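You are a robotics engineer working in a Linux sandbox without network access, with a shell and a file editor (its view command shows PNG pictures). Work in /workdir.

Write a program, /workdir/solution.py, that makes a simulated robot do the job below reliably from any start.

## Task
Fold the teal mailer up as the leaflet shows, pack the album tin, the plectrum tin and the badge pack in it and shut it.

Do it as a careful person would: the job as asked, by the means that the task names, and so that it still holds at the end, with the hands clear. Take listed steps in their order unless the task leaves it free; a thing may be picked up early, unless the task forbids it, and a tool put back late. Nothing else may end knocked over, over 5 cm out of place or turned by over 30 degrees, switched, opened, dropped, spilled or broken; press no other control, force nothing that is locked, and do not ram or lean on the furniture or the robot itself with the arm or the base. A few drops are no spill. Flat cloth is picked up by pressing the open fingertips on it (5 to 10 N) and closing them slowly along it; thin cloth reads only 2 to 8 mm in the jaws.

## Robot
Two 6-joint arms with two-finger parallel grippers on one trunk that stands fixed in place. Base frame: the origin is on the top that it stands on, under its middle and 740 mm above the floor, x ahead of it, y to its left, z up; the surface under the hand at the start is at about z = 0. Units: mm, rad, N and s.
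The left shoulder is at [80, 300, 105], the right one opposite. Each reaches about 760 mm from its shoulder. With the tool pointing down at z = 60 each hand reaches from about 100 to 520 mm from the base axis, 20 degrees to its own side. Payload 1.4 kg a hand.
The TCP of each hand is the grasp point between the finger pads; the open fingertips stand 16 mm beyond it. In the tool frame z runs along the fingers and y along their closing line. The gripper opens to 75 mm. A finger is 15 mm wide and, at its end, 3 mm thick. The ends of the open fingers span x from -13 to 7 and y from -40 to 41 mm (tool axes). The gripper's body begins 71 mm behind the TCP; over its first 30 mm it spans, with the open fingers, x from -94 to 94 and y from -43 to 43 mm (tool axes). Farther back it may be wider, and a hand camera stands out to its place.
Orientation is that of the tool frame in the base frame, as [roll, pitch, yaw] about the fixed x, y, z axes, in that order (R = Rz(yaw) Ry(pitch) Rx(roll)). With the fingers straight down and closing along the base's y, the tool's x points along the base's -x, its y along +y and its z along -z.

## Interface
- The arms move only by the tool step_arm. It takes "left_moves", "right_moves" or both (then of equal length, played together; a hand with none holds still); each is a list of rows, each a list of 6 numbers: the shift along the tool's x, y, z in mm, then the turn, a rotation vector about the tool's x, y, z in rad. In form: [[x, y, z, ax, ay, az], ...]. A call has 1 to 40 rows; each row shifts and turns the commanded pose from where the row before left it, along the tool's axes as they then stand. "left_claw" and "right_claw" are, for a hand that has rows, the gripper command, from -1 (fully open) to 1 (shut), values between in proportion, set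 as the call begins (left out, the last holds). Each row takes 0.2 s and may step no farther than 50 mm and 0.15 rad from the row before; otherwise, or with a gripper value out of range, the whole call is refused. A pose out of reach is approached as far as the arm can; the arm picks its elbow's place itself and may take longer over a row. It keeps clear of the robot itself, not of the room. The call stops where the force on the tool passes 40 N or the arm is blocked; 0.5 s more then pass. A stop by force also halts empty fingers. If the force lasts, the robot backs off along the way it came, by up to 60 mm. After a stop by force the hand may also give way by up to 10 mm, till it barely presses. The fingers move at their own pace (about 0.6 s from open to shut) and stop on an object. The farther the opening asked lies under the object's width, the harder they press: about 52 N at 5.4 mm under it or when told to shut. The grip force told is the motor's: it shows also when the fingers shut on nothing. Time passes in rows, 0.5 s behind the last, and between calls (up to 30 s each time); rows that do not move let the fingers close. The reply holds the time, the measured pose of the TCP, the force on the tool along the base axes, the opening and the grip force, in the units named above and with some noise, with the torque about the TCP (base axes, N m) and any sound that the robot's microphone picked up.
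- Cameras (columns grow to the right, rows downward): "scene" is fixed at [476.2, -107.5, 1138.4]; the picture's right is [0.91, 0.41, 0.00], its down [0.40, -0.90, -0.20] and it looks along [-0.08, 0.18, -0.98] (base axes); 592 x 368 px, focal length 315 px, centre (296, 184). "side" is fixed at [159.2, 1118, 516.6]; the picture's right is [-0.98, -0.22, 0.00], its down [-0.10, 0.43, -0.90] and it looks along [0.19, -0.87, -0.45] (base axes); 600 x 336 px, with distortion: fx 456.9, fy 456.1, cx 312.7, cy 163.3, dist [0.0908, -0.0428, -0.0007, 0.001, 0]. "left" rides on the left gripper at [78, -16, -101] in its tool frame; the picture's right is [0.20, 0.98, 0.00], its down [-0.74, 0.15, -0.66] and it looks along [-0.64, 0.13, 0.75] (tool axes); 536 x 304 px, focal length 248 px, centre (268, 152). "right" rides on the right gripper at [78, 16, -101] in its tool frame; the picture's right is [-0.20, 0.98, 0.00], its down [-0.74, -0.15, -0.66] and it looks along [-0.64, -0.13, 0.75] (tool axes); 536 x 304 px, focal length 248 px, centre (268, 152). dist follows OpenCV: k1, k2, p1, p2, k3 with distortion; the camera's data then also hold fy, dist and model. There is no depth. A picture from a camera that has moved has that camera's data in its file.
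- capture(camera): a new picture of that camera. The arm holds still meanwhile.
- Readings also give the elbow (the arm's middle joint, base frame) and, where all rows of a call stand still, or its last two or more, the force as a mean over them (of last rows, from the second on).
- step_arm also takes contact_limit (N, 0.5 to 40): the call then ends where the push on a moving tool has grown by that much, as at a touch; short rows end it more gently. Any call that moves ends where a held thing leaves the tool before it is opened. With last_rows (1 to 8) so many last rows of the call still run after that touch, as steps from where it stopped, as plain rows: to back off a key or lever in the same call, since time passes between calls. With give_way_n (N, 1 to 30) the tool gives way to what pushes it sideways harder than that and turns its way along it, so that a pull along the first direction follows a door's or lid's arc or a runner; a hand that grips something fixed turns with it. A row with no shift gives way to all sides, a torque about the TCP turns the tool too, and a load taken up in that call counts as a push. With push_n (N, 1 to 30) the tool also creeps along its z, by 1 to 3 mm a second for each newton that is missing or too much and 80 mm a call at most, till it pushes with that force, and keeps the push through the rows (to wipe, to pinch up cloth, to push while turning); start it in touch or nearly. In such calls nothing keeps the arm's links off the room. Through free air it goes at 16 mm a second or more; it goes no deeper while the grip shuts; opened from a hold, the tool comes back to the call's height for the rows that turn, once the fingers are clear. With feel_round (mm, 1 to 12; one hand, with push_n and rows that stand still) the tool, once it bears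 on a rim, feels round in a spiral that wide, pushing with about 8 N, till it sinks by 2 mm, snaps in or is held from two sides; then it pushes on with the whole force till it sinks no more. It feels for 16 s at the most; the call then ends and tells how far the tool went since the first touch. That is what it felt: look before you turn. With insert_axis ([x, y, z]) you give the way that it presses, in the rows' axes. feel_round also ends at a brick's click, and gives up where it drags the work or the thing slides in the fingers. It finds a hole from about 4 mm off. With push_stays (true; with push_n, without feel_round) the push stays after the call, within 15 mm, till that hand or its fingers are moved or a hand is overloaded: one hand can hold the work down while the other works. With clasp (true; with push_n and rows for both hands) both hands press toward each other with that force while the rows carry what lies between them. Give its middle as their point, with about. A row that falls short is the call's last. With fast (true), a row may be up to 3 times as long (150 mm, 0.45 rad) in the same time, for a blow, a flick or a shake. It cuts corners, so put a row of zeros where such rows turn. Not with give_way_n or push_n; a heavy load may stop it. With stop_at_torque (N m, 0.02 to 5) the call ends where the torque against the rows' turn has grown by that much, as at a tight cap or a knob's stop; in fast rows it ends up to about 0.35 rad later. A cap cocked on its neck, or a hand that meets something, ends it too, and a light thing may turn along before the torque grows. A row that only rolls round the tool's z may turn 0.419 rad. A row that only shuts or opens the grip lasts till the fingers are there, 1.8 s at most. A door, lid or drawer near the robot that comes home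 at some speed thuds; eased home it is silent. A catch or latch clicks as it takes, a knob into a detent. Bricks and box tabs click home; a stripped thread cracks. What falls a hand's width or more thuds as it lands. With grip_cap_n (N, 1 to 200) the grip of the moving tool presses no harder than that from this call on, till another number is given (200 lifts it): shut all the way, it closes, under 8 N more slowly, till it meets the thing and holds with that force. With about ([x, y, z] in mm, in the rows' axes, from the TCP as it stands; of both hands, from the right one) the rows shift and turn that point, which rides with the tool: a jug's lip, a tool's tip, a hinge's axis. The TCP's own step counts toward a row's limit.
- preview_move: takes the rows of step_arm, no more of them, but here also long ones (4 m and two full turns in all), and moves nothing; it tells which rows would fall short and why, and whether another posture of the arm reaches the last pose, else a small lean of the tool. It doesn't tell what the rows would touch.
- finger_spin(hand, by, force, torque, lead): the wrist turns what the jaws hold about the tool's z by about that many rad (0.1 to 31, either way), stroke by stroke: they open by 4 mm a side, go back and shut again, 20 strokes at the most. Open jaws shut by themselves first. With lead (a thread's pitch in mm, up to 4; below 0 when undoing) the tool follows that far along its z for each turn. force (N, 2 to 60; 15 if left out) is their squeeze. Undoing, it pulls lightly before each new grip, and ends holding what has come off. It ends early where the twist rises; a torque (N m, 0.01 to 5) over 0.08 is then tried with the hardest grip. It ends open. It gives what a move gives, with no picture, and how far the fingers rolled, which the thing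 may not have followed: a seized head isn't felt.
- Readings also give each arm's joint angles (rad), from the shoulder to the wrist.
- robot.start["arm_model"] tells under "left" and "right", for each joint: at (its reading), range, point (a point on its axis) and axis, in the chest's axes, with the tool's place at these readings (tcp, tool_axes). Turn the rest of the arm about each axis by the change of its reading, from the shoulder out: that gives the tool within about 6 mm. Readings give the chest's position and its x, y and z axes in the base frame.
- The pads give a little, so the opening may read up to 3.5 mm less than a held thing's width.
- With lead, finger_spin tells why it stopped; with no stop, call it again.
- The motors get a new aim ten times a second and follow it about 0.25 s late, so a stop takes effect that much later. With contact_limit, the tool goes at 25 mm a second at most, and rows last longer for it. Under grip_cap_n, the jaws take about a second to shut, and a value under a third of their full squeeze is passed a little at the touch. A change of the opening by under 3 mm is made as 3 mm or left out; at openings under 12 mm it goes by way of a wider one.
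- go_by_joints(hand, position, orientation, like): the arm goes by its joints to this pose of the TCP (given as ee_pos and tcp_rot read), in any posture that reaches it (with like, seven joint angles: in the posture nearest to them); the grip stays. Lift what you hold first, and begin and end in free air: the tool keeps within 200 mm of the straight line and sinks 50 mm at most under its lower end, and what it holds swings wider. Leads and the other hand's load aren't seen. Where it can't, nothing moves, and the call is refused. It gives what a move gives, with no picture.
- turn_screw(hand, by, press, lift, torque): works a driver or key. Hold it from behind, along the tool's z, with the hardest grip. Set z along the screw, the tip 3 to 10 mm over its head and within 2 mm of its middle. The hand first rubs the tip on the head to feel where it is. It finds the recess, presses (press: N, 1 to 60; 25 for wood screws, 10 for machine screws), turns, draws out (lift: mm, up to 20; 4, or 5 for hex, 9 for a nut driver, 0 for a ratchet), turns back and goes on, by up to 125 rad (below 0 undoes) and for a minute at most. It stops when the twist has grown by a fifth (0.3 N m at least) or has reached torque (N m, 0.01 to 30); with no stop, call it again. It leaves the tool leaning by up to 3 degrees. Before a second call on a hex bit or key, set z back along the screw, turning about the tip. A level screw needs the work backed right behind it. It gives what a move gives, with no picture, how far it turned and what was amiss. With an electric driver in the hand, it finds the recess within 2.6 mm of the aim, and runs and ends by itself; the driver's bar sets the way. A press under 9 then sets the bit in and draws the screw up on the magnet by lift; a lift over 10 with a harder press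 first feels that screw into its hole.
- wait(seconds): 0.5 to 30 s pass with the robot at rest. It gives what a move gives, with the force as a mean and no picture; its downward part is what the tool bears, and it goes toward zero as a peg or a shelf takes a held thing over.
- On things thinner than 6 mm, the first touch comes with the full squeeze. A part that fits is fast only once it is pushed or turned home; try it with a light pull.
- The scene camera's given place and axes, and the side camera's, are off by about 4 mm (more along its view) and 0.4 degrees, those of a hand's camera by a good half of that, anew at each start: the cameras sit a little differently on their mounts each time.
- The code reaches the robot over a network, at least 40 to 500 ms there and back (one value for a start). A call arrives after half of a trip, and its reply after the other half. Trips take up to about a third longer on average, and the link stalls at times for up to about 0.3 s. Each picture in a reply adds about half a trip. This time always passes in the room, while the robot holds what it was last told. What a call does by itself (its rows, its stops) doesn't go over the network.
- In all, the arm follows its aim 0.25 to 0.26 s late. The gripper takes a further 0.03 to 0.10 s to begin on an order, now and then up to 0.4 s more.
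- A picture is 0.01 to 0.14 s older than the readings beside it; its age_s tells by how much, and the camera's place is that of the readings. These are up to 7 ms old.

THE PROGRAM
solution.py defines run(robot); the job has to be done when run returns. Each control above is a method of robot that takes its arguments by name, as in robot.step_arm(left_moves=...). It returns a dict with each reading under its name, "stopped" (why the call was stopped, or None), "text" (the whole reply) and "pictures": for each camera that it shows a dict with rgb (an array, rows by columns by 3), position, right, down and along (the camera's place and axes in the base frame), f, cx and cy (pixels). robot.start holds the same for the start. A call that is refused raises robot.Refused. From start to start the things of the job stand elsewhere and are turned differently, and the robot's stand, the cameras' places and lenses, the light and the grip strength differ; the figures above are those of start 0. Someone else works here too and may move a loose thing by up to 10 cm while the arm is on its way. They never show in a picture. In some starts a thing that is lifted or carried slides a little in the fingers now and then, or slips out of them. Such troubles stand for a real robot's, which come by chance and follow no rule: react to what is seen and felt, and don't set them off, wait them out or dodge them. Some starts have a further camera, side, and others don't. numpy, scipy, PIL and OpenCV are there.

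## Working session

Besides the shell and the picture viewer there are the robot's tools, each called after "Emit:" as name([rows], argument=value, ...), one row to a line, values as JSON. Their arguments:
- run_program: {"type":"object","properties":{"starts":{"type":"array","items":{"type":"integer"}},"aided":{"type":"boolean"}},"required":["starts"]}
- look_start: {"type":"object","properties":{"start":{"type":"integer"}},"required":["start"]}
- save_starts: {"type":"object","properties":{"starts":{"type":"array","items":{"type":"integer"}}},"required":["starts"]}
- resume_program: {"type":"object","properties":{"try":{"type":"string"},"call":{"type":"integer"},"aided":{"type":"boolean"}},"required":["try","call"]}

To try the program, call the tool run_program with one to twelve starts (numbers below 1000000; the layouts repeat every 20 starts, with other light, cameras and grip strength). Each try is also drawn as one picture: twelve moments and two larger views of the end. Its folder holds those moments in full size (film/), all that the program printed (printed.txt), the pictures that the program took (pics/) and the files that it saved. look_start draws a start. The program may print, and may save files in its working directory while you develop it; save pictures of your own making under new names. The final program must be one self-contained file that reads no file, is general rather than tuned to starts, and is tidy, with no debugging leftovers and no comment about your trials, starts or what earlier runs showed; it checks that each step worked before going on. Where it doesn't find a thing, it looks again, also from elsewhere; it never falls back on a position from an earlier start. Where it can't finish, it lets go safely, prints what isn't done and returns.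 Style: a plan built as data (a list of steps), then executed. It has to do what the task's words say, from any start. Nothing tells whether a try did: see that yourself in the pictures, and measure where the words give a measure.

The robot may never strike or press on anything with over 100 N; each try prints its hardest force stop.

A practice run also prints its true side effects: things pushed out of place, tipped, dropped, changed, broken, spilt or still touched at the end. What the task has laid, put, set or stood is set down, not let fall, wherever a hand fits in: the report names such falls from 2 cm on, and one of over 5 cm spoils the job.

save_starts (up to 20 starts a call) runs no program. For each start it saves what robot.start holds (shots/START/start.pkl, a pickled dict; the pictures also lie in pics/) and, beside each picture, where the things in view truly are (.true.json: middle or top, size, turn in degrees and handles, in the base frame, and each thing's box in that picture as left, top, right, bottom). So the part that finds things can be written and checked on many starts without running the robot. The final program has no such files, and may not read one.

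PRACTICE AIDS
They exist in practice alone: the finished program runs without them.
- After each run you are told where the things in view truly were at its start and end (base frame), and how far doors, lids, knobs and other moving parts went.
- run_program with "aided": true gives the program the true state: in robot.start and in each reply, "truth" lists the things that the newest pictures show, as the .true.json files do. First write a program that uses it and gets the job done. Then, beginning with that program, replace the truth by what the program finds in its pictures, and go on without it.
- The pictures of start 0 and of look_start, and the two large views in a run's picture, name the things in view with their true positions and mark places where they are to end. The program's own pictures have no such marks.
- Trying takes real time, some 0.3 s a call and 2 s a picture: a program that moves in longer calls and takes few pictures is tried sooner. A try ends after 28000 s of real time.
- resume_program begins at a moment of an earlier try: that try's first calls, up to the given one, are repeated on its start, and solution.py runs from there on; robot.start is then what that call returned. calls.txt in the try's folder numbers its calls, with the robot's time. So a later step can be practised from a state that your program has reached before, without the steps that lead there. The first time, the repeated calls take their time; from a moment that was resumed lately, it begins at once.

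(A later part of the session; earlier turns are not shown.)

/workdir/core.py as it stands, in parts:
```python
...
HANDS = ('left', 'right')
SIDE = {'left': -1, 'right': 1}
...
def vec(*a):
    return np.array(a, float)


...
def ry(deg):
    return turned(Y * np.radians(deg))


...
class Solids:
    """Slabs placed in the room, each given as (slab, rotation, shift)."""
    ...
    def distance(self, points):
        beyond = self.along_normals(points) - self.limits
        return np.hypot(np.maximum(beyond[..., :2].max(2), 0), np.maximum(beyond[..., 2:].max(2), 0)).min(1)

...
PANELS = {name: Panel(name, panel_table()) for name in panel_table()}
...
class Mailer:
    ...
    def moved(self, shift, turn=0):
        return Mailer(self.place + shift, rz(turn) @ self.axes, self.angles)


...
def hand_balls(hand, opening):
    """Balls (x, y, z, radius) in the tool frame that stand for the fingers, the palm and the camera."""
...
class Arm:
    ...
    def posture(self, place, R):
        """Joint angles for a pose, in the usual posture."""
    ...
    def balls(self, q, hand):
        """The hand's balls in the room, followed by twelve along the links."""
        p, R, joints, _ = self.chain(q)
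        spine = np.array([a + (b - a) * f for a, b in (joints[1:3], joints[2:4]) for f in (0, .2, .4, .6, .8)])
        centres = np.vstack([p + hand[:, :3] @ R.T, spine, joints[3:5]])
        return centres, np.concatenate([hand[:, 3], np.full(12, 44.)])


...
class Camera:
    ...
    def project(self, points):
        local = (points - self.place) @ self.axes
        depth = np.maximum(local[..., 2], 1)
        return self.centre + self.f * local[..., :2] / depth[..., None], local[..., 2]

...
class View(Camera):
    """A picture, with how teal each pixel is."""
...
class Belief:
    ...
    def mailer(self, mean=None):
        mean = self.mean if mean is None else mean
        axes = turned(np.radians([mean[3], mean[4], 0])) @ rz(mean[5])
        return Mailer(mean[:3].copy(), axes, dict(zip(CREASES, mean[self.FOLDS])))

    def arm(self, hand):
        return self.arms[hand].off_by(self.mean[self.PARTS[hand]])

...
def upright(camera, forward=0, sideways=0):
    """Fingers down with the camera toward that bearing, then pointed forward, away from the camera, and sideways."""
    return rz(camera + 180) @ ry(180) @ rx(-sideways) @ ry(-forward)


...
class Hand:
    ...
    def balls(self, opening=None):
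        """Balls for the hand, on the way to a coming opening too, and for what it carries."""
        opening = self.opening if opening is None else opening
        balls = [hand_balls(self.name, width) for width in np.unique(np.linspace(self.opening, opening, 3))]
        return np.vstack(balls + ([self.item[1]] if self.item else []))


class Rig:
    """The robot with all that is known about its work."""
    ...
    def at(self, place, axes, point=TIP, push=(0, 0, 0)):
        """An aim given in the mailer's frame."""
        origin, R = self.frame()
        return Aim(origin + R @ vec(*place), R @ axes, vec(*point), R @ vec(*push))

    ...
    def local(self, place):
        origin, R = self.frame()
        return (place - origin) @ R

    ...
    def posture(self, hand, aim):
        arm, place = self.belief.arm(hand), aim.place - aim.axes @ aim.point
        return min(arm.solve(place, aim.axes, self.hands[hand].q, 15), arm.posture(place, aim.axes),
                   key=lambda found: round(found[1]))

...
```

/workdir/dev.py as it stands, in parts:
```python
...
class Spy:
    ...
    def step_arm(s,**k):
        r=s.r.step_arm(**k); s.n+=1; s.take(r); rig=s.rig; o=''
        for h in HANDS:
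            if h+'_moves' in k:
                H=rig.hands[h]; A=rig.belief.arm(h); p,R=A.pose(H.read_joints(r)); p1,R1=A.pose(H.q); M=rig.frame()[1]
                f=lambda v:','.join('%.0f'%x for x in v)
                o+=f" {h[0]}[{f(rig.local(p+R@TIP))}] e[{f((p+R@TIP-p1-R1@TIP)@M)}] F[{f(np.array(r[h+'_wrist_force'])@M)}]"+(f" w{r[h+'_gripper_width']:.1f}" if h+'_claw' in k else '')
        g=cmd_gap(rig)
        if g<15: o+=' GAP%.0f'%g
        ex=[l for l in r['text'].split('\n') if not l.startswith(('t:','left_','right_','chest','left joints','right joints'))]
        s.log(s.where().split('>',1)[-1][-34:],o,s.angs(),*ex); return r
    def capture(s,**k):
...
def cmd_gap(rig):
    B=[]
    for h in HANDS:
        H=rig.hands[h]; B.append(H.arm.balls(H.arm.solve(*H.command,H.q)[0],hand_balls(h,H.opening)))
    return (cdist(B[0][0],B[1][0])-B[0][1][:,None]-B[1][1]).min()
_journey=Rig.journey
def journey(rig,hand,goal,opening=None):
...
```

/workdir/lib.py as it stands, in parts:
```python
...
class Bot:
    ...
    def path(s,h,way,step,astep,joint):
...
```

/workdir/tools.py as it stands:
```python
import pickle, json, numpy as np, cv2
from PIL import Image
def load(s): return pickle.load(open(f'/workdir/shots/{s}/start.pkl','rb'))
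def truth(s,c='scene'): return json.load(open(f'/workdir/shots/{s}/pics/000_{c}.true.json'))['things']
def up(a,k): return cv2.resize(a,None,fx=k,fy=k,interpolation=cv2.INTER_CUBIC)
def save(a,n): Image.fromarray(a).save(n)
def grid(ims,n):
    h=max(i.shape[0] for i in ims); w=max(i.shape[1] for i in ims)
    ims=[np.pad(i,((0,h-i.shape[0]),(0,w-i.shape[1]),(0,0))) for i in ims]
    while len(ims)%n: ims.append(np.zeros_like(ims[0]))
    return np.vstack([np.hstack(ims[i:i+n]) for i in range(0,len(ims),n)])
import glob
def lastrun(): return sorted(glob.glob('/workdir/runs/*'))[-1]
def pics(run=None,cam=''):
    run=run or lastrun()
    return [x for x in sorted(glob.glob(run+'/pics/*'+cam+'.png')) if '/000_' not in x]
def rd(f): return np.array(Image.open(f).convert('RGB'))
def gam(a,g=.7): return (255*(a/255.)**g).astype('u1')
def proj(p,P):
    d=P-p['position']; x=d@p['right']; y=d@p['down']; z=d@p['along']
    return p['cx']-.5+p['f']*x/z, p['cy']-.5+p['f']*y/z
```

Emit:
resume_program(try="053_start0", call=223, aided=true)

```text
start 0: the program ran to its end; ended at 870 s after 272 calls; force stops 0; side effects: none; picture: runs/054_start0/film.png
truly, at the start (base frame, mm): teal mailer middle [213.0, 84.0, 2.0], turned -88.0 degrees; album tin middle [390.0, -226.0, 8.0], turned -145.0 degrees; teal mailer inside top [217.0, 84.0, 3.0], turned -88.0 degrees; plectrum tin middle [542.0, -287.0, 8.0], turned -101.0 degrees; badge pack middle [487.0, -135.0, 8.0], turned 1.0 degrees; teal mailer left lid wing middle [398.0, 205.0, 2.0], turned to 0.0 degrees (shut 90.0, open 0.0); teal mailer left back ear middle [302.0, 209.0, 2.0], turned to 0.0 degrees (shut 90.0, open 0.0); teal mailer left inner wall middle [205.0, 298.0, 2.0], turned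 to 0.0 degrees (shut 90.0, open 0.0); teal mailer left wall top middle [206.0, 259.0, 2.0], turned to 0.0 degrees (shut 90.0, open 0.0); teal mailer lid middle [402.0, 91.0, 2.0], turned to -0.0 degrees (shut 90.0, open 0.0); teal mailer left outer wall middle [208.0, 219.0, 2.0], turned to -0.0 degrees (shut 90.0, open 0.0); teal mailer tuck flap middle [492.0, 94.0, 2.0], turned to -0.0 degrees (shut 90.0, open 0.0); teal mailer back wall middle [308.0, 87.0, 2.0], turned to -0.0 degrees (shut 90.0, open 0.0); teal mailer right inner wall middle [220.0, -130.0, 2.0], turned to 0.0 degrees (shut 90.0, open 0.0); teal mailer right lid wing middle [406.0, -23.0, 2.0], turned to 0.0 degrees (shut 90.0, open 0.0); teal mailer right wall top middle [219.0, -91.0, 2.0], turned to 0.0 degrees (shut 90.0, open 0.0)
truly, at the end (base frame, mm): teal mailer middle [314.0, -17.0, 2.0], turned -85.0 degrees; album tin middle [314.0, -18.0, 11.0], turned -175.0 degrees; badge pack middle [315.0, -19.0, 43.0], turned 6.0 degrees; teal mailer right wall top middle [322.0, -112.0, 75.0], turned to 80.3 degrees (shut 90.0, open 0.0); teal mailer right outer wall middle [323.0, -115.0, 38.0], turned to 89.7 degrees (shut 90.0, open 0.0); teal mailer right inner wall middle [322.0, -108.0, 40.0], turned to 99.1 degrees (shut 90.0, open 0.0); teal mailer right lid wing middle [323.0, -104.0, 45.0], turned to 89.2 degrees (shut 90.0, open 0.0); mailer leaflet middle [629.0, 505.0, 133.0], turned -90.0 degrees; teal mailer right back ear middle [354.0, -109.0, 36.0], turned to 89.5 degrees (shut 90.0, open 0.0); teal mailer left wall top middle [306.0, 78.0, 75.0], turned to 80.4 degrees (shut 90.0, open 0.0); teal mailer left outer wall middle [305.0, 81.0, 38.0], turned to 89.7 degrees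 (shut 90.0, open 0.0); teal mailer left front ear middle [273.0, 75.0, 37.0], turned to 89.5 degrees (shut 90.0, open 0.0); teal mailer left back ear middle [337.0, 81.0, 36.0], turned to 89.5 degrees (shut 90.0, open 0.0); teal mailer left inner wall middle [306.0, 74.0, 40.0], turned to 99.0 degrees (shut 90.0, open 0.0); teal mailer left lid wing middle [308.0, 64.0, 46.0], turned to 103.1 degrees (shut 90.0, open 0.0); bench video light middle [296.0, 810.0, 257.0], turned 54.0 degrees
truly, parts that move: teal mailer left lid wing turns from 90 (shut) to 0 (open) degrees: 0 at the start, 0 to 172 on the way, 103.1 at the end; teal mailer left back ear turns from 90 (shut) to 0 (open) degrees: 0 at the start, -40.6 to 169.6 on the way, 89.5 at the end; teal mailer left inner wall turns from 90 (shut) to 0 (open) degrees: 0 at the start, 0 to 109.5 on the way, 99 at the end; teal mailer left wall top turns from 90 (shut) to 0 (open) degrees: 0 at the start, 0 to 99.3 on the way, 80.4 at the end; teal mailer lid turns from 90 (shut) to 0 (open) degrees: -0 at the start, -1.7 to 91.3 on the way, 91.3 at the end; teal mailer left outer wall turns from 90 (shut) to 0 (open) degrees: -0 at the start, -0.1 to 90.3 on the way, 89.7 at the end; teal mailer tuck flap turns from 90 (shut) to 0 (open) degrees: -0 at the start, -0 to 119.3 on the way, 88.3 at the end; teal mailer back wall turns from 90 (shut) to 0 (open) degrees: -0 at the start, -0.1 to 152.3 on the way, 91 at the end

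495 F=89 B=91 L=91 T=88 lFE=90 lBE=90 lWg=103 lO=90 lW=80 lI=99 rFE=90 rBE=90 rWg=89 rO=90 rW=80 rI=99 @314,-17,0,-85
```

```bash
cd /workdir; SKIP="vantage  |go_home>travel|approach>travel|let_go" W=190 ./L 054 240
```

```text
241   LOOK right d[-2,2,1.0]
242 hold_front>pinch_front  r[47,-75,43] e[0,-3,-1] F[1,0,2] 
243 pinch_front>grip  r[46,-73,44] e[-1,-2,0] F[3,-1,3] w2.5 rFE=-16
245 carry  r[-32,-73,44] e[-1,-3,0] F[1,-2,2] B=86 @306,-2,0,-90
247   LOOK left d[-2,2,0.3] F:74/73(35/39) B:86/86(0/0?)
250   LOOK left d[-2,2,0.3] B:87/86(99/99)
250 ## fold in the left back ear t=418 F=73 B=86 L=2 T=16 lFE=-16 lBE=-20 rFE=-16 rBE=-20 @306,-2,0,-90
253   LOOK left d[-2,2,0.3]
254 sweep_finger  l[-58,61,22] e[-2,-3,-3] F[-2,-3,1] B=72 lBE=170 @310,-6,0,-92
255 sweep_finger  l[-151,0,109] e[-1,0,-1] F[3,-5,-2] lBE=87
257   LOOK left d[-3,3,0.8] B:71/72(63/74) lBE:88/87(25/27)
257 ## fold in the left front ear t=435 F=72 B=72 L=2 T=16 lFE=-16 lBE=87 rFE=-16 rBE=-20 @311,-6,0,-92
260   LOOK left d[-2,3,1.0]
261 sweep_finger  l[-57,-53,35] e[-1,7,-1] F[-1,4,1] lFE=162 rBE=-18
262 sweep_finger  l[-150,1,108] e[0,1,-2] F[2,-5,-3] lFE=84
264   LOOK left d[-3,2,0.4] B:73/73(66/86) lFE:83/84(12/12?)
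267   LOOK left d[-2,3,0.4] lFE:84/83(23/28)
267 ## fold in the right back ear t=455 F=72 B=73 L=2 T=16 lFE=83 lBE=87 rFE=-16 rBE=-18 @311,-6,0,-92
272   LOOK left d[-2,2,0.5]
273 hold_front>pinch_front  l[-49,-70,43] e[-2,2,-1] F[0,-1,3] 
274 pinch_front>grip  l[-49,-70,42] e[-2,2,-1] F[0,-1,4] w2.3 
277   LOOK right d[-2,2,0.4]
278 sweep_finger  r[58,60,21] e[2,-4,-4] F[3,-4,2] B=68 rBE=172 @315,-4,0,-91
279 sweep_finger  r[151,0,109] e[1,0,-1] F[-3,-3,-4] rBE=89
281   LOOK right d[-3,2,0.2] B:67/68(76/87) rBE:90/89(27/27)
281 ## fold in the right front ear t=480 F=72 B=68 L=2 T=16 lFE=83 lBE=87 rFE=-16 rBE=89 @315,-4,0,-91
284   LOOK right d[-3,2,0.0]
285 sweep_finger  r[57,-54,35] e[1,6,-1] F[1,7,0] rFE=163
286 sweep_finger  r[151,0,109] e[1,0,-1] F[-2,-4,-1] rFE=83
288   LOOK right d[-3,2,0.1] B:68/68(103/121) rFE:106/83(7/7?)
291   LOOK right d[-3,2,0.1] rFE:84/83(26/28)
291 ## roll the right wall t=500 F=72 B=68 L=2 T=16 lFE=83 lBE=87 rFE=83 rBE=89 @316,-4,0,-91
293   LOOK right d[-2,3,0.1] F:74/72(46/50) B:68/68(65/70)
294 square_up>swing  l[-46,-63,45] e[-1,3,-2] F[-1,-3,-1] F=85 @314,-7,0,-92
296   LOOK right d[-2,3,0.8] F:86/85(43/44) B:69/69(65/69)
299   LOOK right d[-3,3,0.7]
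300 square_up>sweep_finger  r[129,63,141] e[1,1,-1] F[1,-1,-2] B=92 rWg=2
301 square_up>sweep_finger  r[201,109,139] e[1,-1,-1] F[-4,-5,-1] 
303   LOOK right d[-2,2,0.5] F:92/85(1/1?) B:105/91(19/27)
306   LOOK right d[-2,3,0.5] F:86/85(44/60) B:105/91
309   LOOK right d[-2,3,0.5] T:29/16
310 roll_wall  r[273,-13,12] e[1,-1,0] F[2,0,3] 
311 roll_wall>swing  l[-56,-62,52] e[-2,3,-1] F[2,1,1] B=90 lO=6 @313,-5,12,-92
312 roll_wall  r[226,-12,23] e[1,0,-1] F[1,-1,-2] rO=2
313 roll_wall>swing  l[-48,-64,45] e[0,1,-1] F[-4,-2,-1] lO=1 rO=11 rW=6 rI=5 @312,-7,0,-92
314 roll_wall  r[207,-10,68] e[2,2,-3] F[1,-1,-2] rO=26 rW=9 rI=8
315 roll_wall  r[229,-12,39] e[2,0,-2] F[0,1,2] w75.0 rO=30 rW=6 rI=5
316 roll_wall  r[113,-12,102] e[2,0,0] F[4,0,1] rFE=90 rO=90
317 roll_wall  r[81,-13,72] e[0,-1,-1] F[4,-2,-1] rW=78 rI=12
318 roll_wall  r[100,-15,20] e[6,-3,-5] F[-4,3,2] B=86 rW=98 rI=56 @311,-5,0,-92
319 latch  r[96,-15,26] e[1,-3,-6] F[0,0,-4] w8.5 F=87 rW=70 rI=110 @312,-10,3,-92
320 latch>grip  r[96,-14,28] e[1,-2,-4] F[1,0,-3] w14.5 F=85 rI=108 @311,-10,1,-92
321 latch>grip  r[96,-14,29] e[1,-2,-3] F[-1,0,0] w9.2 rI=110
322 latch  r[96,-17,23] e[1,-5,-4] F[-1,2,12] rW=80 rI=100 @310,-8,0,-92 heard: click, click
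323 latch  r[97,-14,24] e[2,-2,-6] F[0,-1,0] 
324 latch>grip  r[96,-13,27] e[1,-1,-3] F[-1,-1,-2] w38.4 
325 latch  r[98,-12,103] e[3,0,-2] F[3,-2,-4] L=0
327   LOOK right d[1,4,1.4] T:29/16
329 ## roll the left wall t=559 F=87 B=87 T=16 lFE=83 lBE=87 rFE=90 rBE=90 rO=90 rW=80 rI=99 @311,-8,0,-92
333   LOOK right d[0,2,1.2] T:29/16
334 hold_front>pinch_front  r[48,-62,45] e[1,0,-1] F[0,0,2] B=88
335 pinch_front>grip  r[49,-62,44] e[2,0,-2] F[-2,0,2] w2.3  @313,-9,1,-92
337   LOOK left d[-1,1,1.2] F:96/87(24/50?) B:85/88(28/42) T:29/16
340   LOOK left d[-1,1,1.5] F:86/87(57/61) T:31/16
343   LOOK left d[-1,1,1.4] T:32/16
344 square_up>sweep_finger  l[-126,64,142] e[2,2,0] F[0,-2,-2] L=2 lWg=3
345 square_up>sweep_finger  l[-200,110,140] e[0,0,0] F[3,-5,-1] lWg=1
347   LOOK left d[-2,2,1.1] F:92/88(0/0?) B:85/89(27/27) T:32/16
350   LOOK left d[-1,1,1.2] F:86/88(62/66) T:32/16
353   LOOK left d[-2,2,1.1] T:32/16
354 square_up>sweep_finger  l[-127,62,143] e[1,0,1] F[0,-1,-1] lWg=3
355 square_up>sweep_finger  l[-202,110,141] e[-2,0,1] F[3,-6,-3] lWg=1
357   LOOK left d[-2,2,0.9] F:92/88(0/0?) B:85/89(27/27) T:32/16
360   LOOK left d[-2,1,1.0] F:86/88(46/48) T:31/16
363   LOOK left d[-3,1,0.9] T:31/16
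364 square_up>sweep_finger  l[-128,63,143] e[0,1,1] F[1,-1,-2] 
365 square_up>sweep_finger  l[-202,110,140] e[-2,0,0] F[3,-6,-3] 
367   LOOK left d[-3,2,0.8] F:92/88(0/0?) B:85/89(27/27) T:31/16
370   LOOK left d[-3,1,0.9] F:87/88(41/44) T:31/16
373   LOOK left d[-3,1,0.9] T:31/16
374 square_up>sweep_finger  l[-128,63,145] e[0,1,3] F[-1,3,1] 
375 square_up>sweep_finger  l[-202,110,140] e[-2,0,0] F[2,-5,-2] 
378   LOOK left d[-2,2,1.0] T:31/16
379 roll_wall  l[-272,-13,12] e[0,-1,0] F[2,-3,2] 
380 roll_wall>swing  r[56,-66,49] e[3,-3,-2] F[-4,3,1]  @309,-11,13,-91
381 roll_wall  l[-224,-12,25] e[0,0,1] F[0,0,-3] 
382 roll_wall>swing  r[49,-65,44] e[2,-2,-2] F[3,-2,-1] lO=10 lW=5 lI=5 @311,-9,2,-92
383 roll_wall  l[-205,-13,71] e[0,-1,0] F[1,-1,-4] lO=26 lW=9 lI=8
384 roll_wall  l[-229,-11,41] e[-2,1,0] F[0,1,2] w74.5 lO=29 lW=6 lI=6
385 roll_wall  l[-111,-11,102] e[0,1,0] F[-2,3,3] lFE=90 lBE=90 lO=90 @312,-11,2,-92
386 roll_wall  l[-85,-4,72] e[-5,8,-1] F[-5,-3,-2] lW=78 lI=11 @316,-20,0,-95
387 roll_wall  l[-71,8,45] e[22,20,20] F[4,0,6] lW=99 lI=17 @315,-18,0,-94 the left forearm leant on something, up to 8 N
388 latch  l[-82,7,44] e[13,19,12] F[-1,1,0] w16.1 lW=95 lI=69 the left forearm leant on something, up to 7 N
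389 latch>grip  l[-81,7,45] e[14,19,13] F[0,1,0] w16.8 
390 latch>grip  l[-82,7,45] e[13,19,13] F[0,1,1] w16.8 
391 latch  l[-82,3,41] e[13,15,14] F[0,0,18]  @314,-16,0,-93
392 latch  l[-83,0,31] e[12,12,4] F[1,0,21] 
393 latch  l[-81,-2,25] e[14,10,-2] F[2,2,20] 
394 latch  l[-84,1,32] e[11,13,2] F[0,1,1] lW=93 lI=71 @311,-13,0,-93
395 latch  l[-90,-1,35] e[5,11,3] F[1,0,0] w9.9 lW=69 lI=109 @309,-11,1,-92
396 latch>grip  l[-93,-5,35] e[2,7,3] F[2,1,0] w14.7 
397 latch>grip  l[-92,-5,35] e[3,7,3] F[2,1,0] w9.7 
398 latch  l[-91,-9,31] e[4,3,4] F[2,2,16] lW=71
399 latch  l[-94,-12,26] e[1,0,-1] F[2,1,22] lW=80 lI=100 heard: click, click
400 latch  l[-93,-6,31] e[2,6,1] F[-1,-2,0] 
401 latch>grip  l[-93,-5,32] e[2,7,2] F[0,-1,-2] w38.2 
402 latch  l[-98,-10,103] e[-3,2,-2] F[-2,-3,-4] 
404   LOOK left d[3,3,0.6] T:31/16
406 ## pack the album tin t=692 F=89 B=89 L=2 T=16 lFE=90 lBE=90 lO=90 lW=80 lI=99 rFE=90 rBE=90 rO=90 rW=80 rI=99 @308,-10,0,-92
408   LOOK right d[2,3,0.7] T:31/16
410 pick>travel  r[416,-69,75] e[1,0,1] F[-1,0,2] w75.0 L=0 T=13
412 pick  r[416,-71,3] e[1,-2,-1] F[-2,-1,6] w74.8 
413 pick>grip  r[417,-69,3] e[2,0,-1] F[-1,-1,3] w55.2 
414 pick  r[416,-71,52] e[1,-2,-2] F[-1,1,-4] 
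414    TIGHT right {'other': -36, 'tuck': 3} [276.  -6. 129.]
419   LOOK right d[1,2,0.9] T:30/13
420 pack  r[1,6,6] e[1,-1,0] F[-3,-1,3] 
421 release>grip  r[1,7,5] e[1,-1,0] F[1,-1,2] w68.1  @311,-10,0,-92
422 pack  r[0,-36,113] e[0,-1,-2] F[-1,0,-2] 
422 ## pack the plectrum tin t=721 F=89 B=89 T=13 lFE=90 lBE=90 lO=90 lW=80 lI=99 rFE=90 rBE=90 rO=90 rW=80 rI=99 @311,-10,0,-92
424   LOOK right d[-1,2,1.1] T:30/13
426 pick>travel  r[408,138,73] e[-1,0,-1] F[1,0,1] w75.0 
428 pick>travel  r[402,192,74] e[-2,-1,0] F[-1,-5,-1] w75.0 
430 pick  r[402,216,4] e[-1,-1,0] F[0,-4,2] w68.1 
431 pick>grip  r[403,218,4] e[0,0,0] F[1,0,3] w47.1 
432 pick  r[403,216,47] e[0,-2,-7] F[1,0,-3] 
435   LOOK right d[-1,2,1.1] T:29/14 rW:86/80
436 pack  r[1,6,22] e[1,-1,-1] F[-4,1,2] 
437 release>grip  r[2,5,20] e[2,-1,-3] F[-1,-1,2] w60.0 
438 pack  r[0,-35,114] e[0,0,-3] F[0,1,-2] 
438 ## pack the badge pack t=751 F=89 B=89 T=14 lFE=90 lBE=90 lO=90 lW=80 lI=99 rFE=90 rBE=90 rO=90 rW=80 rI=99 @312,-10,0,-92
440   LOOK right d[-2,2,1.0] T:29/14 rW:88/80
442 pick>travel  r[412,34,72] e[0,0,-2] F[1,-1,2] w75.0 
444 pick  r[414,33,3] e[2,1,-1] F[1,1,3] w65.1 
445 pick>grip  r[414,33,3] e[2,1,-1] F[1,0,3] w42.8 
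446 pick  r[414,32,52] e[1,1,-2] F[1,0,-3] 
446    TIGHT right {'tuck': 7, 'front': 36} [278.  -7. 129.]
449   LOOK right d[-2,2,0.9] T:28/14 rW:90/80
450 pack  r[3,7,37] e[3,-1,-1] F[-1,0,2] L=-2
451 release>grip  r[3,7,37] e[3,-1,-1] F[0,-1,1] w56.8 
452 pack  r[1,-35,112] e[1,-1,-2] F[0,1,-2] 
452 ## fold the left wing t=780 F=89 B=89 T=14 lFE=90 lBE=90 lO=90 lW=80 lI=99 rFE=90 rBE=90 rO=90 rW=80 rI=99 @313,-11,0,-92
455   LOOK right d[-2,3,1.1] T:28/14 rW:89/80
456 hold_front>pinch_front  r[49,-61,44] e[2,-1,-1] F[-2,1,2] 
457 pinch_front>grip  r[49,-62,42] e[2,-2,-3] F[0,0,4] w2.3 L=0 @311,-11,0,-92
460   LOOK left d[-2,3,0.1] T:28/14 rW:87/80
461 fold_left_wing  l[-55,66,125] e[-2,-2,-5] F[-2,-2,1] lWg=133
462 fold_left_wing  l[-61,60,126] e[-3,-3,-4] F[0,4,1] w5.3 lWg=172
464 ## fold the right wing t=801 F=89 B=89 T=14 lFE=90 lBE=90 lWg=172 lO=90 lW=80 lI=99 rFE=90 rBE=90 rO=90 rW=80 rI=99 @313,-13,0,-90
467   LOOK right d[-2,2,-0.1] rW:88/80
468 fold_right_wing  r[81,28,130] e[8,6,-4] F[4,0,1] rWg=105
469 fold_right_wing  l[-61,24,114] e[-3,-3,-4] F[-1,3,3] r[77,-5,92] e[4,2,-2] F[3,3,0] L=37 rWg=110 @316,-15,1,-87
470 fold_right_wing  l[-59,19,112] e[-1,-4,-2] F[-1,2,1] r[144,-17,119] e[1,0,0] F[-5,-5,-3] L=42 rWg=88 @316,-17,2,-88
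472   LOOK right d[-4,2,0.8] L:44/42(113/117) T:14/14(80/80) rWg:100/88(13/13?) rW:88/80
475   LOOK right d[-4,3,0.7] rWg:89/88(29/31) rW:89/80
475 ## tuck the flap in and shut the lid t=820 F=89 B=91 L=42 T=14 lFE=90 lBE=90 lWg=172 lO=90 lW=80 lI=99 rFE=90 rBE=90 rWg=88 rO=90 rW=80 rI=99 @316,-17,2,-88
476 travel  r[149,0,129] e[2,0,-1] F[0,0,-3] 
477 travel  r[25,-12,229] e[0,0,-3] F[2,-3,-4] w74.5 
478 tuck_in  r[30,-17,124] e[5,9,-4] F[0,-2,2] L=44 T=85 @323,-12,0,-86
479 tuck_in  r[27,-16,126] e[2,3,0] F[1,-1,3] w67.4 T=87 @321,-12,0,-87
480 tuck_in  r[26,-16,123] e[1,-1,1] F[1,-2,1] w65.5 T=94
481 tuck_in  r[27,-13,120] e[2,-1,1] F[-1,2,6] w56.4 T=106
482 tuck_in  r[27,-8,119] e[2,-2,1] F[-2,3,6] w47.6 T=119
483 tuck_in  l[-65,24,109] e[-4,-3,-7] F[-1,-4,-2] w24.2 lWg=158
484 tuck_in  l[-122,13,132] e[-2,0,1] F[3,1,-2] lWg=131
485 travel  l[-131,-21,157] e[-1,-1,-3] F[-1,-1,-3] 
486 tuck_in  r[27,-23,83] e[2,-5,-7] F[-4,4,4] L=71 T=115 lWg=116
487 tuck_in  l[-62,-18,106] e[-7,-3,-5] F[1,3,5] lWg=113
488 tuck_in  r[27,-17,93] e[2,1,3] F[2,-1,-3] w75.0 T=112 lWg=103
489 tuck_in  r[151,-53,135] e[-4,0,-15] F[-8,9,3] T=103 @314,-17,0,-85 the right upper arm leant on something, up to 30 N
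490 tuck_in  l[-67,-33,65] e[-12,-9,-12] F[-1,-2,19] L=91 T=88 the right upper arm leant on something, up to 23 N
491 tuck_in  l[-152,-40,158] e[-2,0,-2] F[1,0,-2]  the right upper arm leant on something, up to 22 N
493   LOOK left d[0,1,0.3] L:85/91(78/80) lWg:90/103 rW:89/80
493 ## take the hands away t=861 F=89 B=91 L=91 T=88 lFE=90 lBE=90 lWg=103 lO=90 lW=80 lI=99 rFE=90 rBE=90 rWg=89 rO=90 rW=80 rI=99 @314,-17,0,-85
495 ## END t=870 cpu=44 F=89 B=91 L=91 T=88 lFE=90 lBE=90 lWg=103 lO=90 lW=80 lI=99 rFE=90 rBE=90 rWg=89 rO=90 rW=80 rI=99 @314,-17,0,-85
```

View /workdir/runs/054_start0/film.png

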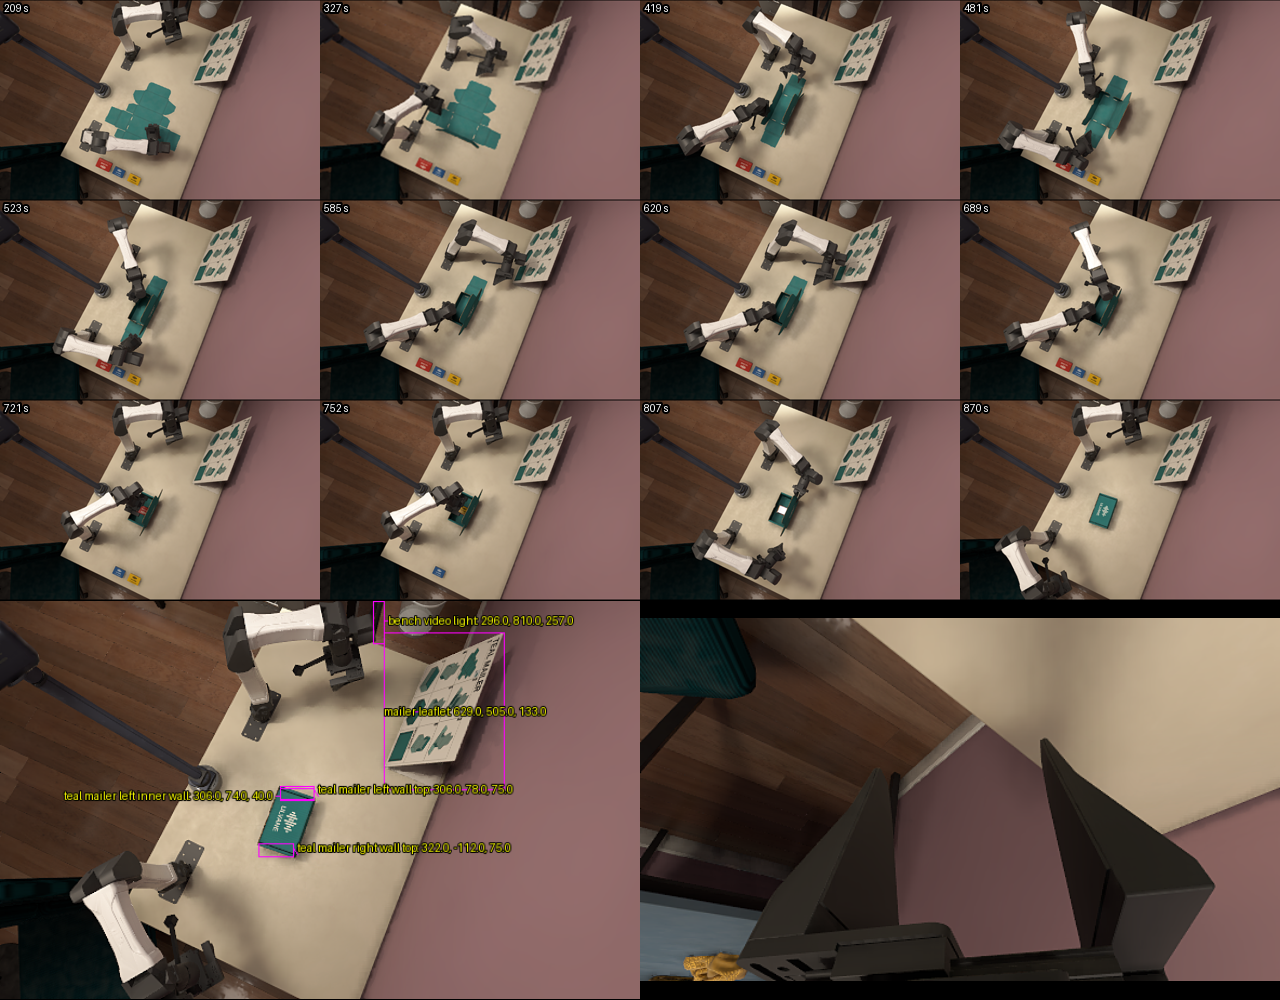

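```bash
cd /workdir; python - <<'E'
p='dev.py'; s=open(p).read()
s=s.replace("""        g=cmd_gap(rig)
        if g<15: o+=' GAP%.0f'%g
""","""        g=cmd_gap(rig)
        if g<15: o+=' GAP%.0f'%g
        o+=near(rig,{h:len(k[h+'_moves']) for h in HANDS if h+'_moves' in k})
""")
s=s.replace("_journey=Rig.journey","""def part(i,n): return ('fin' if i<n-19 else 'palm' if i<n-7 else 'wrist' if i<n-3 else 'cam') if i<n else 'upper' if i<n+5 else 'fore' if i<n+10 else 'J%d'%(i-n-6)
def near(rig,moved):
    best={}; n=len(hand_balls('left',0))
    for j in range(1,max(moved.values())+1):
        B={h:rig.belief.arm(h).balls(rig.hands[h].trail[-j] if h in moved and len(rig.hands[h].trail)>=j else rig.hands[h].q,hand_balls(h,rig.hands[h].opening)) for h in HANDS}
        def note(k,D,f):
            i=np.unravel_index(D.argmin(),D.shape)
            if D[i]<best.get(k,(10,))[0]: best[k]=(D[i],f(*i))
        note('o',cdist(B['left'][0],B['right'][0])-B['left'][1][:,None]-B['right'][1],lambda a,b:'l%s-r%s'%(part(a,n),part(b,n)))
        for h in moved:
            c,r=B[h]; note(h+'s',cdist(c[:n],c[n:n+4])-r[:n,None]-r[n:n+4],lambda a,b:h[0]+part(a,n)+'-own')
            for name,f in zip(('pole','wall','leaf','leaf'),rig.fixtures): note(h+name,Solids([f]).distance(c)-r,lambda a:h[0]+part(a,n)+'-'+name)
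            note(h+'card',Solids(rig.belief.mailer().slabs).distance(c[n-19:])-r[n-19:],lambda a:h[0]+part(a+n-19,n)+'-card')
            note(h+'tab',c[n-19:,2]-r[n-19:],lambda a:h[0]+part(a+n-19,n)+'-table')
    return ''.join(' NEAR:%s%.0f'%(w,d) for d,w in best.values())
_journey=Rig.journey""")
open(p,'w').write(s)
E
python tmp/fake.py "" 0; grep -E "NEAR|MARGIN|!!" /tmp/dry/log.txt | sed -E 's/ e\[[^]]*\] F\[[^]]*\]//g' | cut -c1-150; grep -E "^(387|489) " runs/054_start0/calls.txt | cut -c1-300; ls runs/054_start0
```

```text
371 
43    MARGIN right 0.03 [2.5 1.2 0.6 0.  1.1 0.7]
167 fold_back  l[-55,7,27] GAP-11 NEAR:lcam-rpalm-1 
168 fold_back  l[-55,5,23] GAP-1 NEAR:lcam-rpalm-3 
169 fold_back  l[-55,160,85] NEAR:lcam-rpalm-2 
172 let_go  r[-160,15,63] NEAR:rpalm-card4 
173 pinch_front>approach>travel  r[-123,116,132] NEAR:rpalm-card2 
181 carry  r[-96,53,43] NEAR:rJ5-card-34 
198 sweep_finger  l[-56,64,25] NEAR:lpalm-card-19 
199 sweep_finger  l[-150,-0,110] NEAR:lpalm-card-8 
205 sweep_finger  l[-56,-60,36] NEAR:lJ5-card-15 
206 sweep_finger  l[-150,-0,110] NEAR:lJ5-card-5 
219 sweep_finger  r[56,64,25] NEAR:rpalm-card-19 
220 sweep_finger  r[150,-0,110] NEAR:rpalm-card-8 
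226 sweep_finger  r[56,-60,36] NEAR:rJ5-card-15 
227 sweep_finger  r[150,-0,110] NEAR:rJ5-card-5 
245 roll_wall  r[80,-12,73] NEAR:rpalm-card6 
246 roll_wall  r[94,-12,25] NEAR:rJ5-card6 
247 latch  r[95,-12,32] w0.0 NEAR:rpalm-card8 
248 latch>grip  r[95,-12,32] w15.0 NEAR:rpalm-card8 
249 latch>grip  r[95,-12,32] w0.0 NEAR:rpalm-card8  heard: click, click
250 latch  r[95,-12,30] NEAR:rpalm-card8 
251 latch>grip  r[95,-12,30] w38.0 NEAR:rpalm-card8 
252 latch  r[95,-12,105] NEAR:rpalm-card2 
257 _front>pinch_front>approach>travel  r[98,-26,124] NEAR:rpalm-card8 
275 roll_wall  l[-80,-12,73] NEAR:lpalm-card6 
276 roll_wall  l[-94,-12,25] NEAR:lJ5-card6 
277 latch  l[-95,-12,32] w0.0 NEAR:lpalm-card8 
278 latch>grip  l[-95,-12,32] w15.0 NEAR:lpalm-card8 
279 latch>grip  l[-95,-12,32] w0.0 NEAR:lpalm-card8  heard: click, click
280 latch  l[-95,-12,30] NEAR:lpalm-card8 
281 latch>grip  l[-95,-12,30] w38.0 NEAR:lpalm-card8 
282 latch  l[-95,-12,105] NEAR:lpalm-card2 
301 pack  r[0,7,7] NEAR:rpalm-card-1 
302 release>grip  r[0,7,7] w68.0 NEAR:rpalm-card-1 
303 pack  r[0,-35,116] NEAR:rpalm-card-1 
315 pack  r[0,7,23] NEAR:rpalm-card-1 
316 release>grip  r[0,7,23] w60.0 NEAR:rpalm-card-1 
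317 pack  r[0,-35,116] NEAR:rpalm-card-1 
330 pack  r[0,7,39] NEAR:rpalm-card-1 
331 release>grip  r[0,7,39] w57.0 NEAR:rpalm-card-1 
332 pack  r[0,-35,116] NEAR:rpalm-card-1 
341 fold_left_wing  l[-53,67,130] NEAR:lpalm-card-15 
342 fold_left_wing  l[-58,61,130] w0.0 NEAR:lpalm-card-16 
354 tuck_in  r[25,-28,125] NEAR:rpalm-card-1 
355 tuck_in  r[25,-21,123] w70.7 NEAR:rpalm-card-0 
356 tuck_in  r[25,-18,120] w64.8 NEAR:rpalm-card-6 
357 tuck_in  r[25,-13,118] w57.0 NEAR:rpalm-card-13 
358 tuck_in  r[25,-9,116] w48.6 NEAR:rpalm-card-19 
362 tuck_in  r[25,-19,90] NEAR:rpalm-card2 
364 tuck_in  r[25,-19,90] w75.0 NEAR:rpalm-card2 
366 tuck_in  l[-55,-25,76] NEAR:lpalm-card-3 
367 tuck_in  l[-150,-40,160] NEAR:lpalm-card-3 
387 660.6 s step_arm
489 850.6 s step_arm
calls.txt
film
film.png
log.txt
looks
pics
printed.txt
solution.py
states.pkl
```

```bash
cd /workdir; python - <<'E'
p='dev.py'; s=open(p).read()
s=s.replace("""            note(h+'tab',""","""            note(h+'back',c[n:,0]-r[n:]+60,lambda a:h[0]+part(a+n,n)+'-behind'+str(c[a+n].round()))
            note(h+'tab',""")
open(p,'w').write(s)
E
python tmp/fake.py "" 0; grep -E "behind" /tmp/dry/log.txt | sed -E 's/ e\[[^]]*\] F\[[^]]*\]//g; s/NEAR:[a-zJ0-9]*-card-?[0-9]*//' | cut -c1-150; ls runs/054_start0/film runs/054_start0/pics | tail -22 | tr '\n' ' '
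```

```text
371 
174 pinch_front>approach>travel  r[105,-77,263] w49.0 NEAR:rfore-behind[ -22. -332.  346.]-6 
350 fold_right_wing  l[-58,21,114] r[143,-19,119] NEAR:rfore-behind[ -21. -308.  349.]-5 
353 travel  r[25,-12,232] w75.0 NEAR:rfore-behind[ -21. -307.  349.]-5 
360 tuck_in  l[-118,10,131] NEAR:lfore-behind[-54. 316. 332.]-38 
361 travel  l[-130,-20,160] NEAR:lfore-behind[-50. 319. 334.]-34 
365 tuck_in  r[155,-54,150] NEAR:rfore-behind[ -78. -422.  272.]-62 
367 tuck_in  l[-150,-40,160] NEAR:lfore-behind[-33. 340. 340.]-17  
370 go_home>travel  l[-443,-40,150] w75.0 NEAR:lfore-behind[-29. 332. 343.]-13 
371 go_home>travel  r[443,-40,150] w75.0 NEAR:rfore-behind[ -81. -394.  289.]-65 
496_scene.json 496_scene.png 500_left.json 500_left.png 501_scene.json 501_scene.png 507_right.json 507_right.png 508_scene.json 508_scene.png 512_right.json 512_right.png 513_scene.json 513_scene.png 515_right.json 515_right.png 516_scene.json 516_scene.png 533_left.json 533_left.png 534_scene.json 534_scene.png 
```

```bash
cd /workdir; python - <<'E'
from tools import *
from dbg import *
ims=[]
for n,c in ((0,'side'),(0,'scene'),(5,'scene'),(12,'scene')):
    v=View(c,load(n)['pictures'][c]); im=gam(v.rgb,.55).copy()
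    for P,col in (((-78,-422,272),(255,0,0)),((-78,-422,0),(255,255,0))):
        cv2.circle(im,tuple(v.project(vec(*P))[0].astype(int)),4,col,1)
    ims.append(im)
save(grid(ims,2),'tmp/v.png')
E
grep -h '"name"' -r runs/054_start0/pics/*.true.json 2>/dev/null | head -3
```

```text
(no output)
```

View /workdir/tmp/v.png

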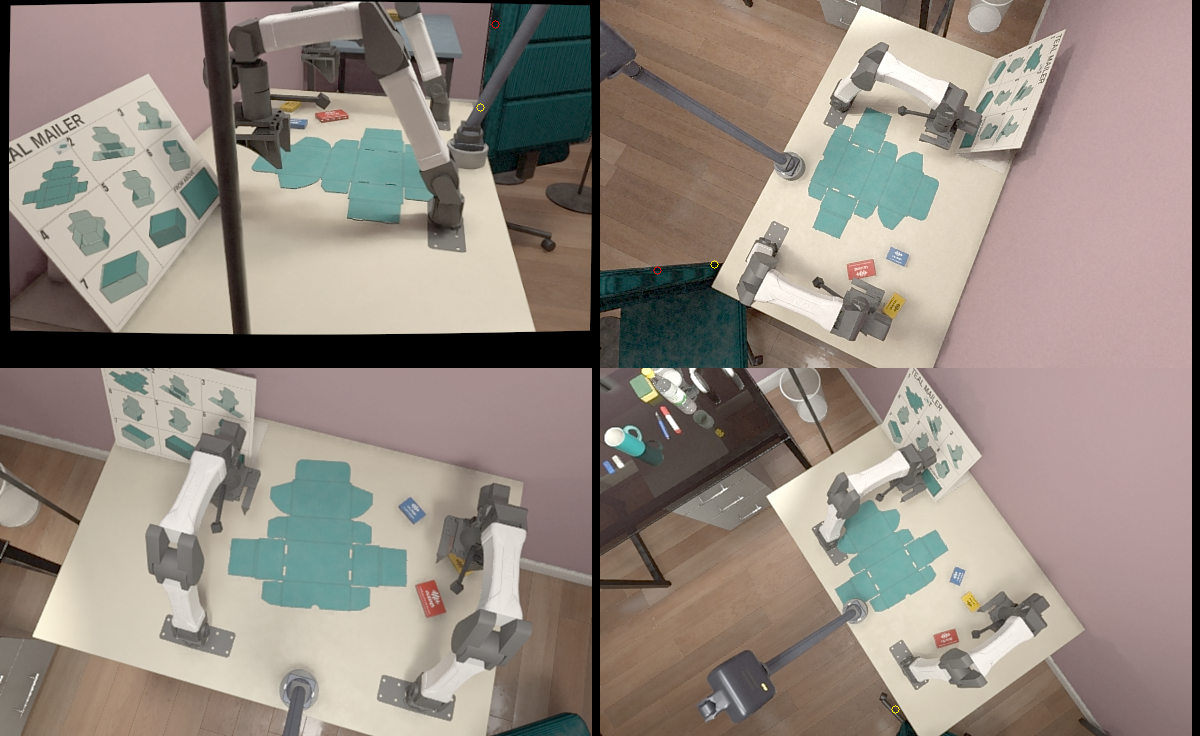

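```bash
cd /workdir; cat > tmp/st.py <<'E'
import sys,glob; sys.path.insert(0,'/workdir')
from dbg import *
def state(run,what):
    x=[x for x in pickle.load(open(glob.glob(f'/workdir/runs/{run}_*/states.pkl')[0],'rb')) if x['what'].startswith(what)][-1]
    rig=Rig.__new__(Rig); rig.__dict__.update(x['rig']); return rig,x['true']
E
python - <<'E'
import sys; sys.path.insert(0,'tmp')
from st import *
rig,true=state('054','roll the left')
for hand in HANDS:
  side=SIDE[hand]
  for fw in (20,28):
    o=[]
    for x,z,tilt in ((80,72,8),(44,65,0),(49,38,0),(56,25,0)):
        aim=rig.at((side*x,-12,z),ry(side*tilt)@upright(-90,fw),(0,side*37.5,16)); q,_=rig.posture(hand,aim); A=rig.belief.arm(hand)
        c,r=A.balls(q,hand_balls(hand,75)); d=Solids([s for n,s in zip(PANELS,true.slabs) if n in('tuck','lid','left wing','right wing')]).distance(c)-r
        o.append((rig.local(c[-2]).round().tolist(),rig.local(c[-1]).round().tolist(),d[-2:].round().tolist()))
    print(hand,fw,o[1],o[3])
E
./V 054 303 306 347
```

```text
left 20 ([-94.0, -46.0, 323.0], [-54.0, -6.0, 261.0], [82.0, 17.0]) ([-106.0, -47.0, 283.0], [-67.0, -6.0, 221.0], [70.0, 22.0])
left 28 ([-99.0, -75.0, 317.0], [-53.0, -35.0, 259.0], [105.0, 45.0]) ([-111.0, -76.0, 276.0], [-66.0, -34.0, 220.0], [96.0, 50.0])
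right 20 ([94.0, -47.0, 323.0], [55.0, -6.0, 261.0], [78.0, 14.0]) ([106.0, -48.0, 283.0], [67.0, -5.0, 222.0], [65.0, 18.0])
right 28 ([99.0, -76.0, 316.0], [54.0, -34.0, 260.0], [101.0, 42.0]) ([111.0, -77.0, 276.0], [67.0, -33.0, 220.0], [92.0, 46.0])
```

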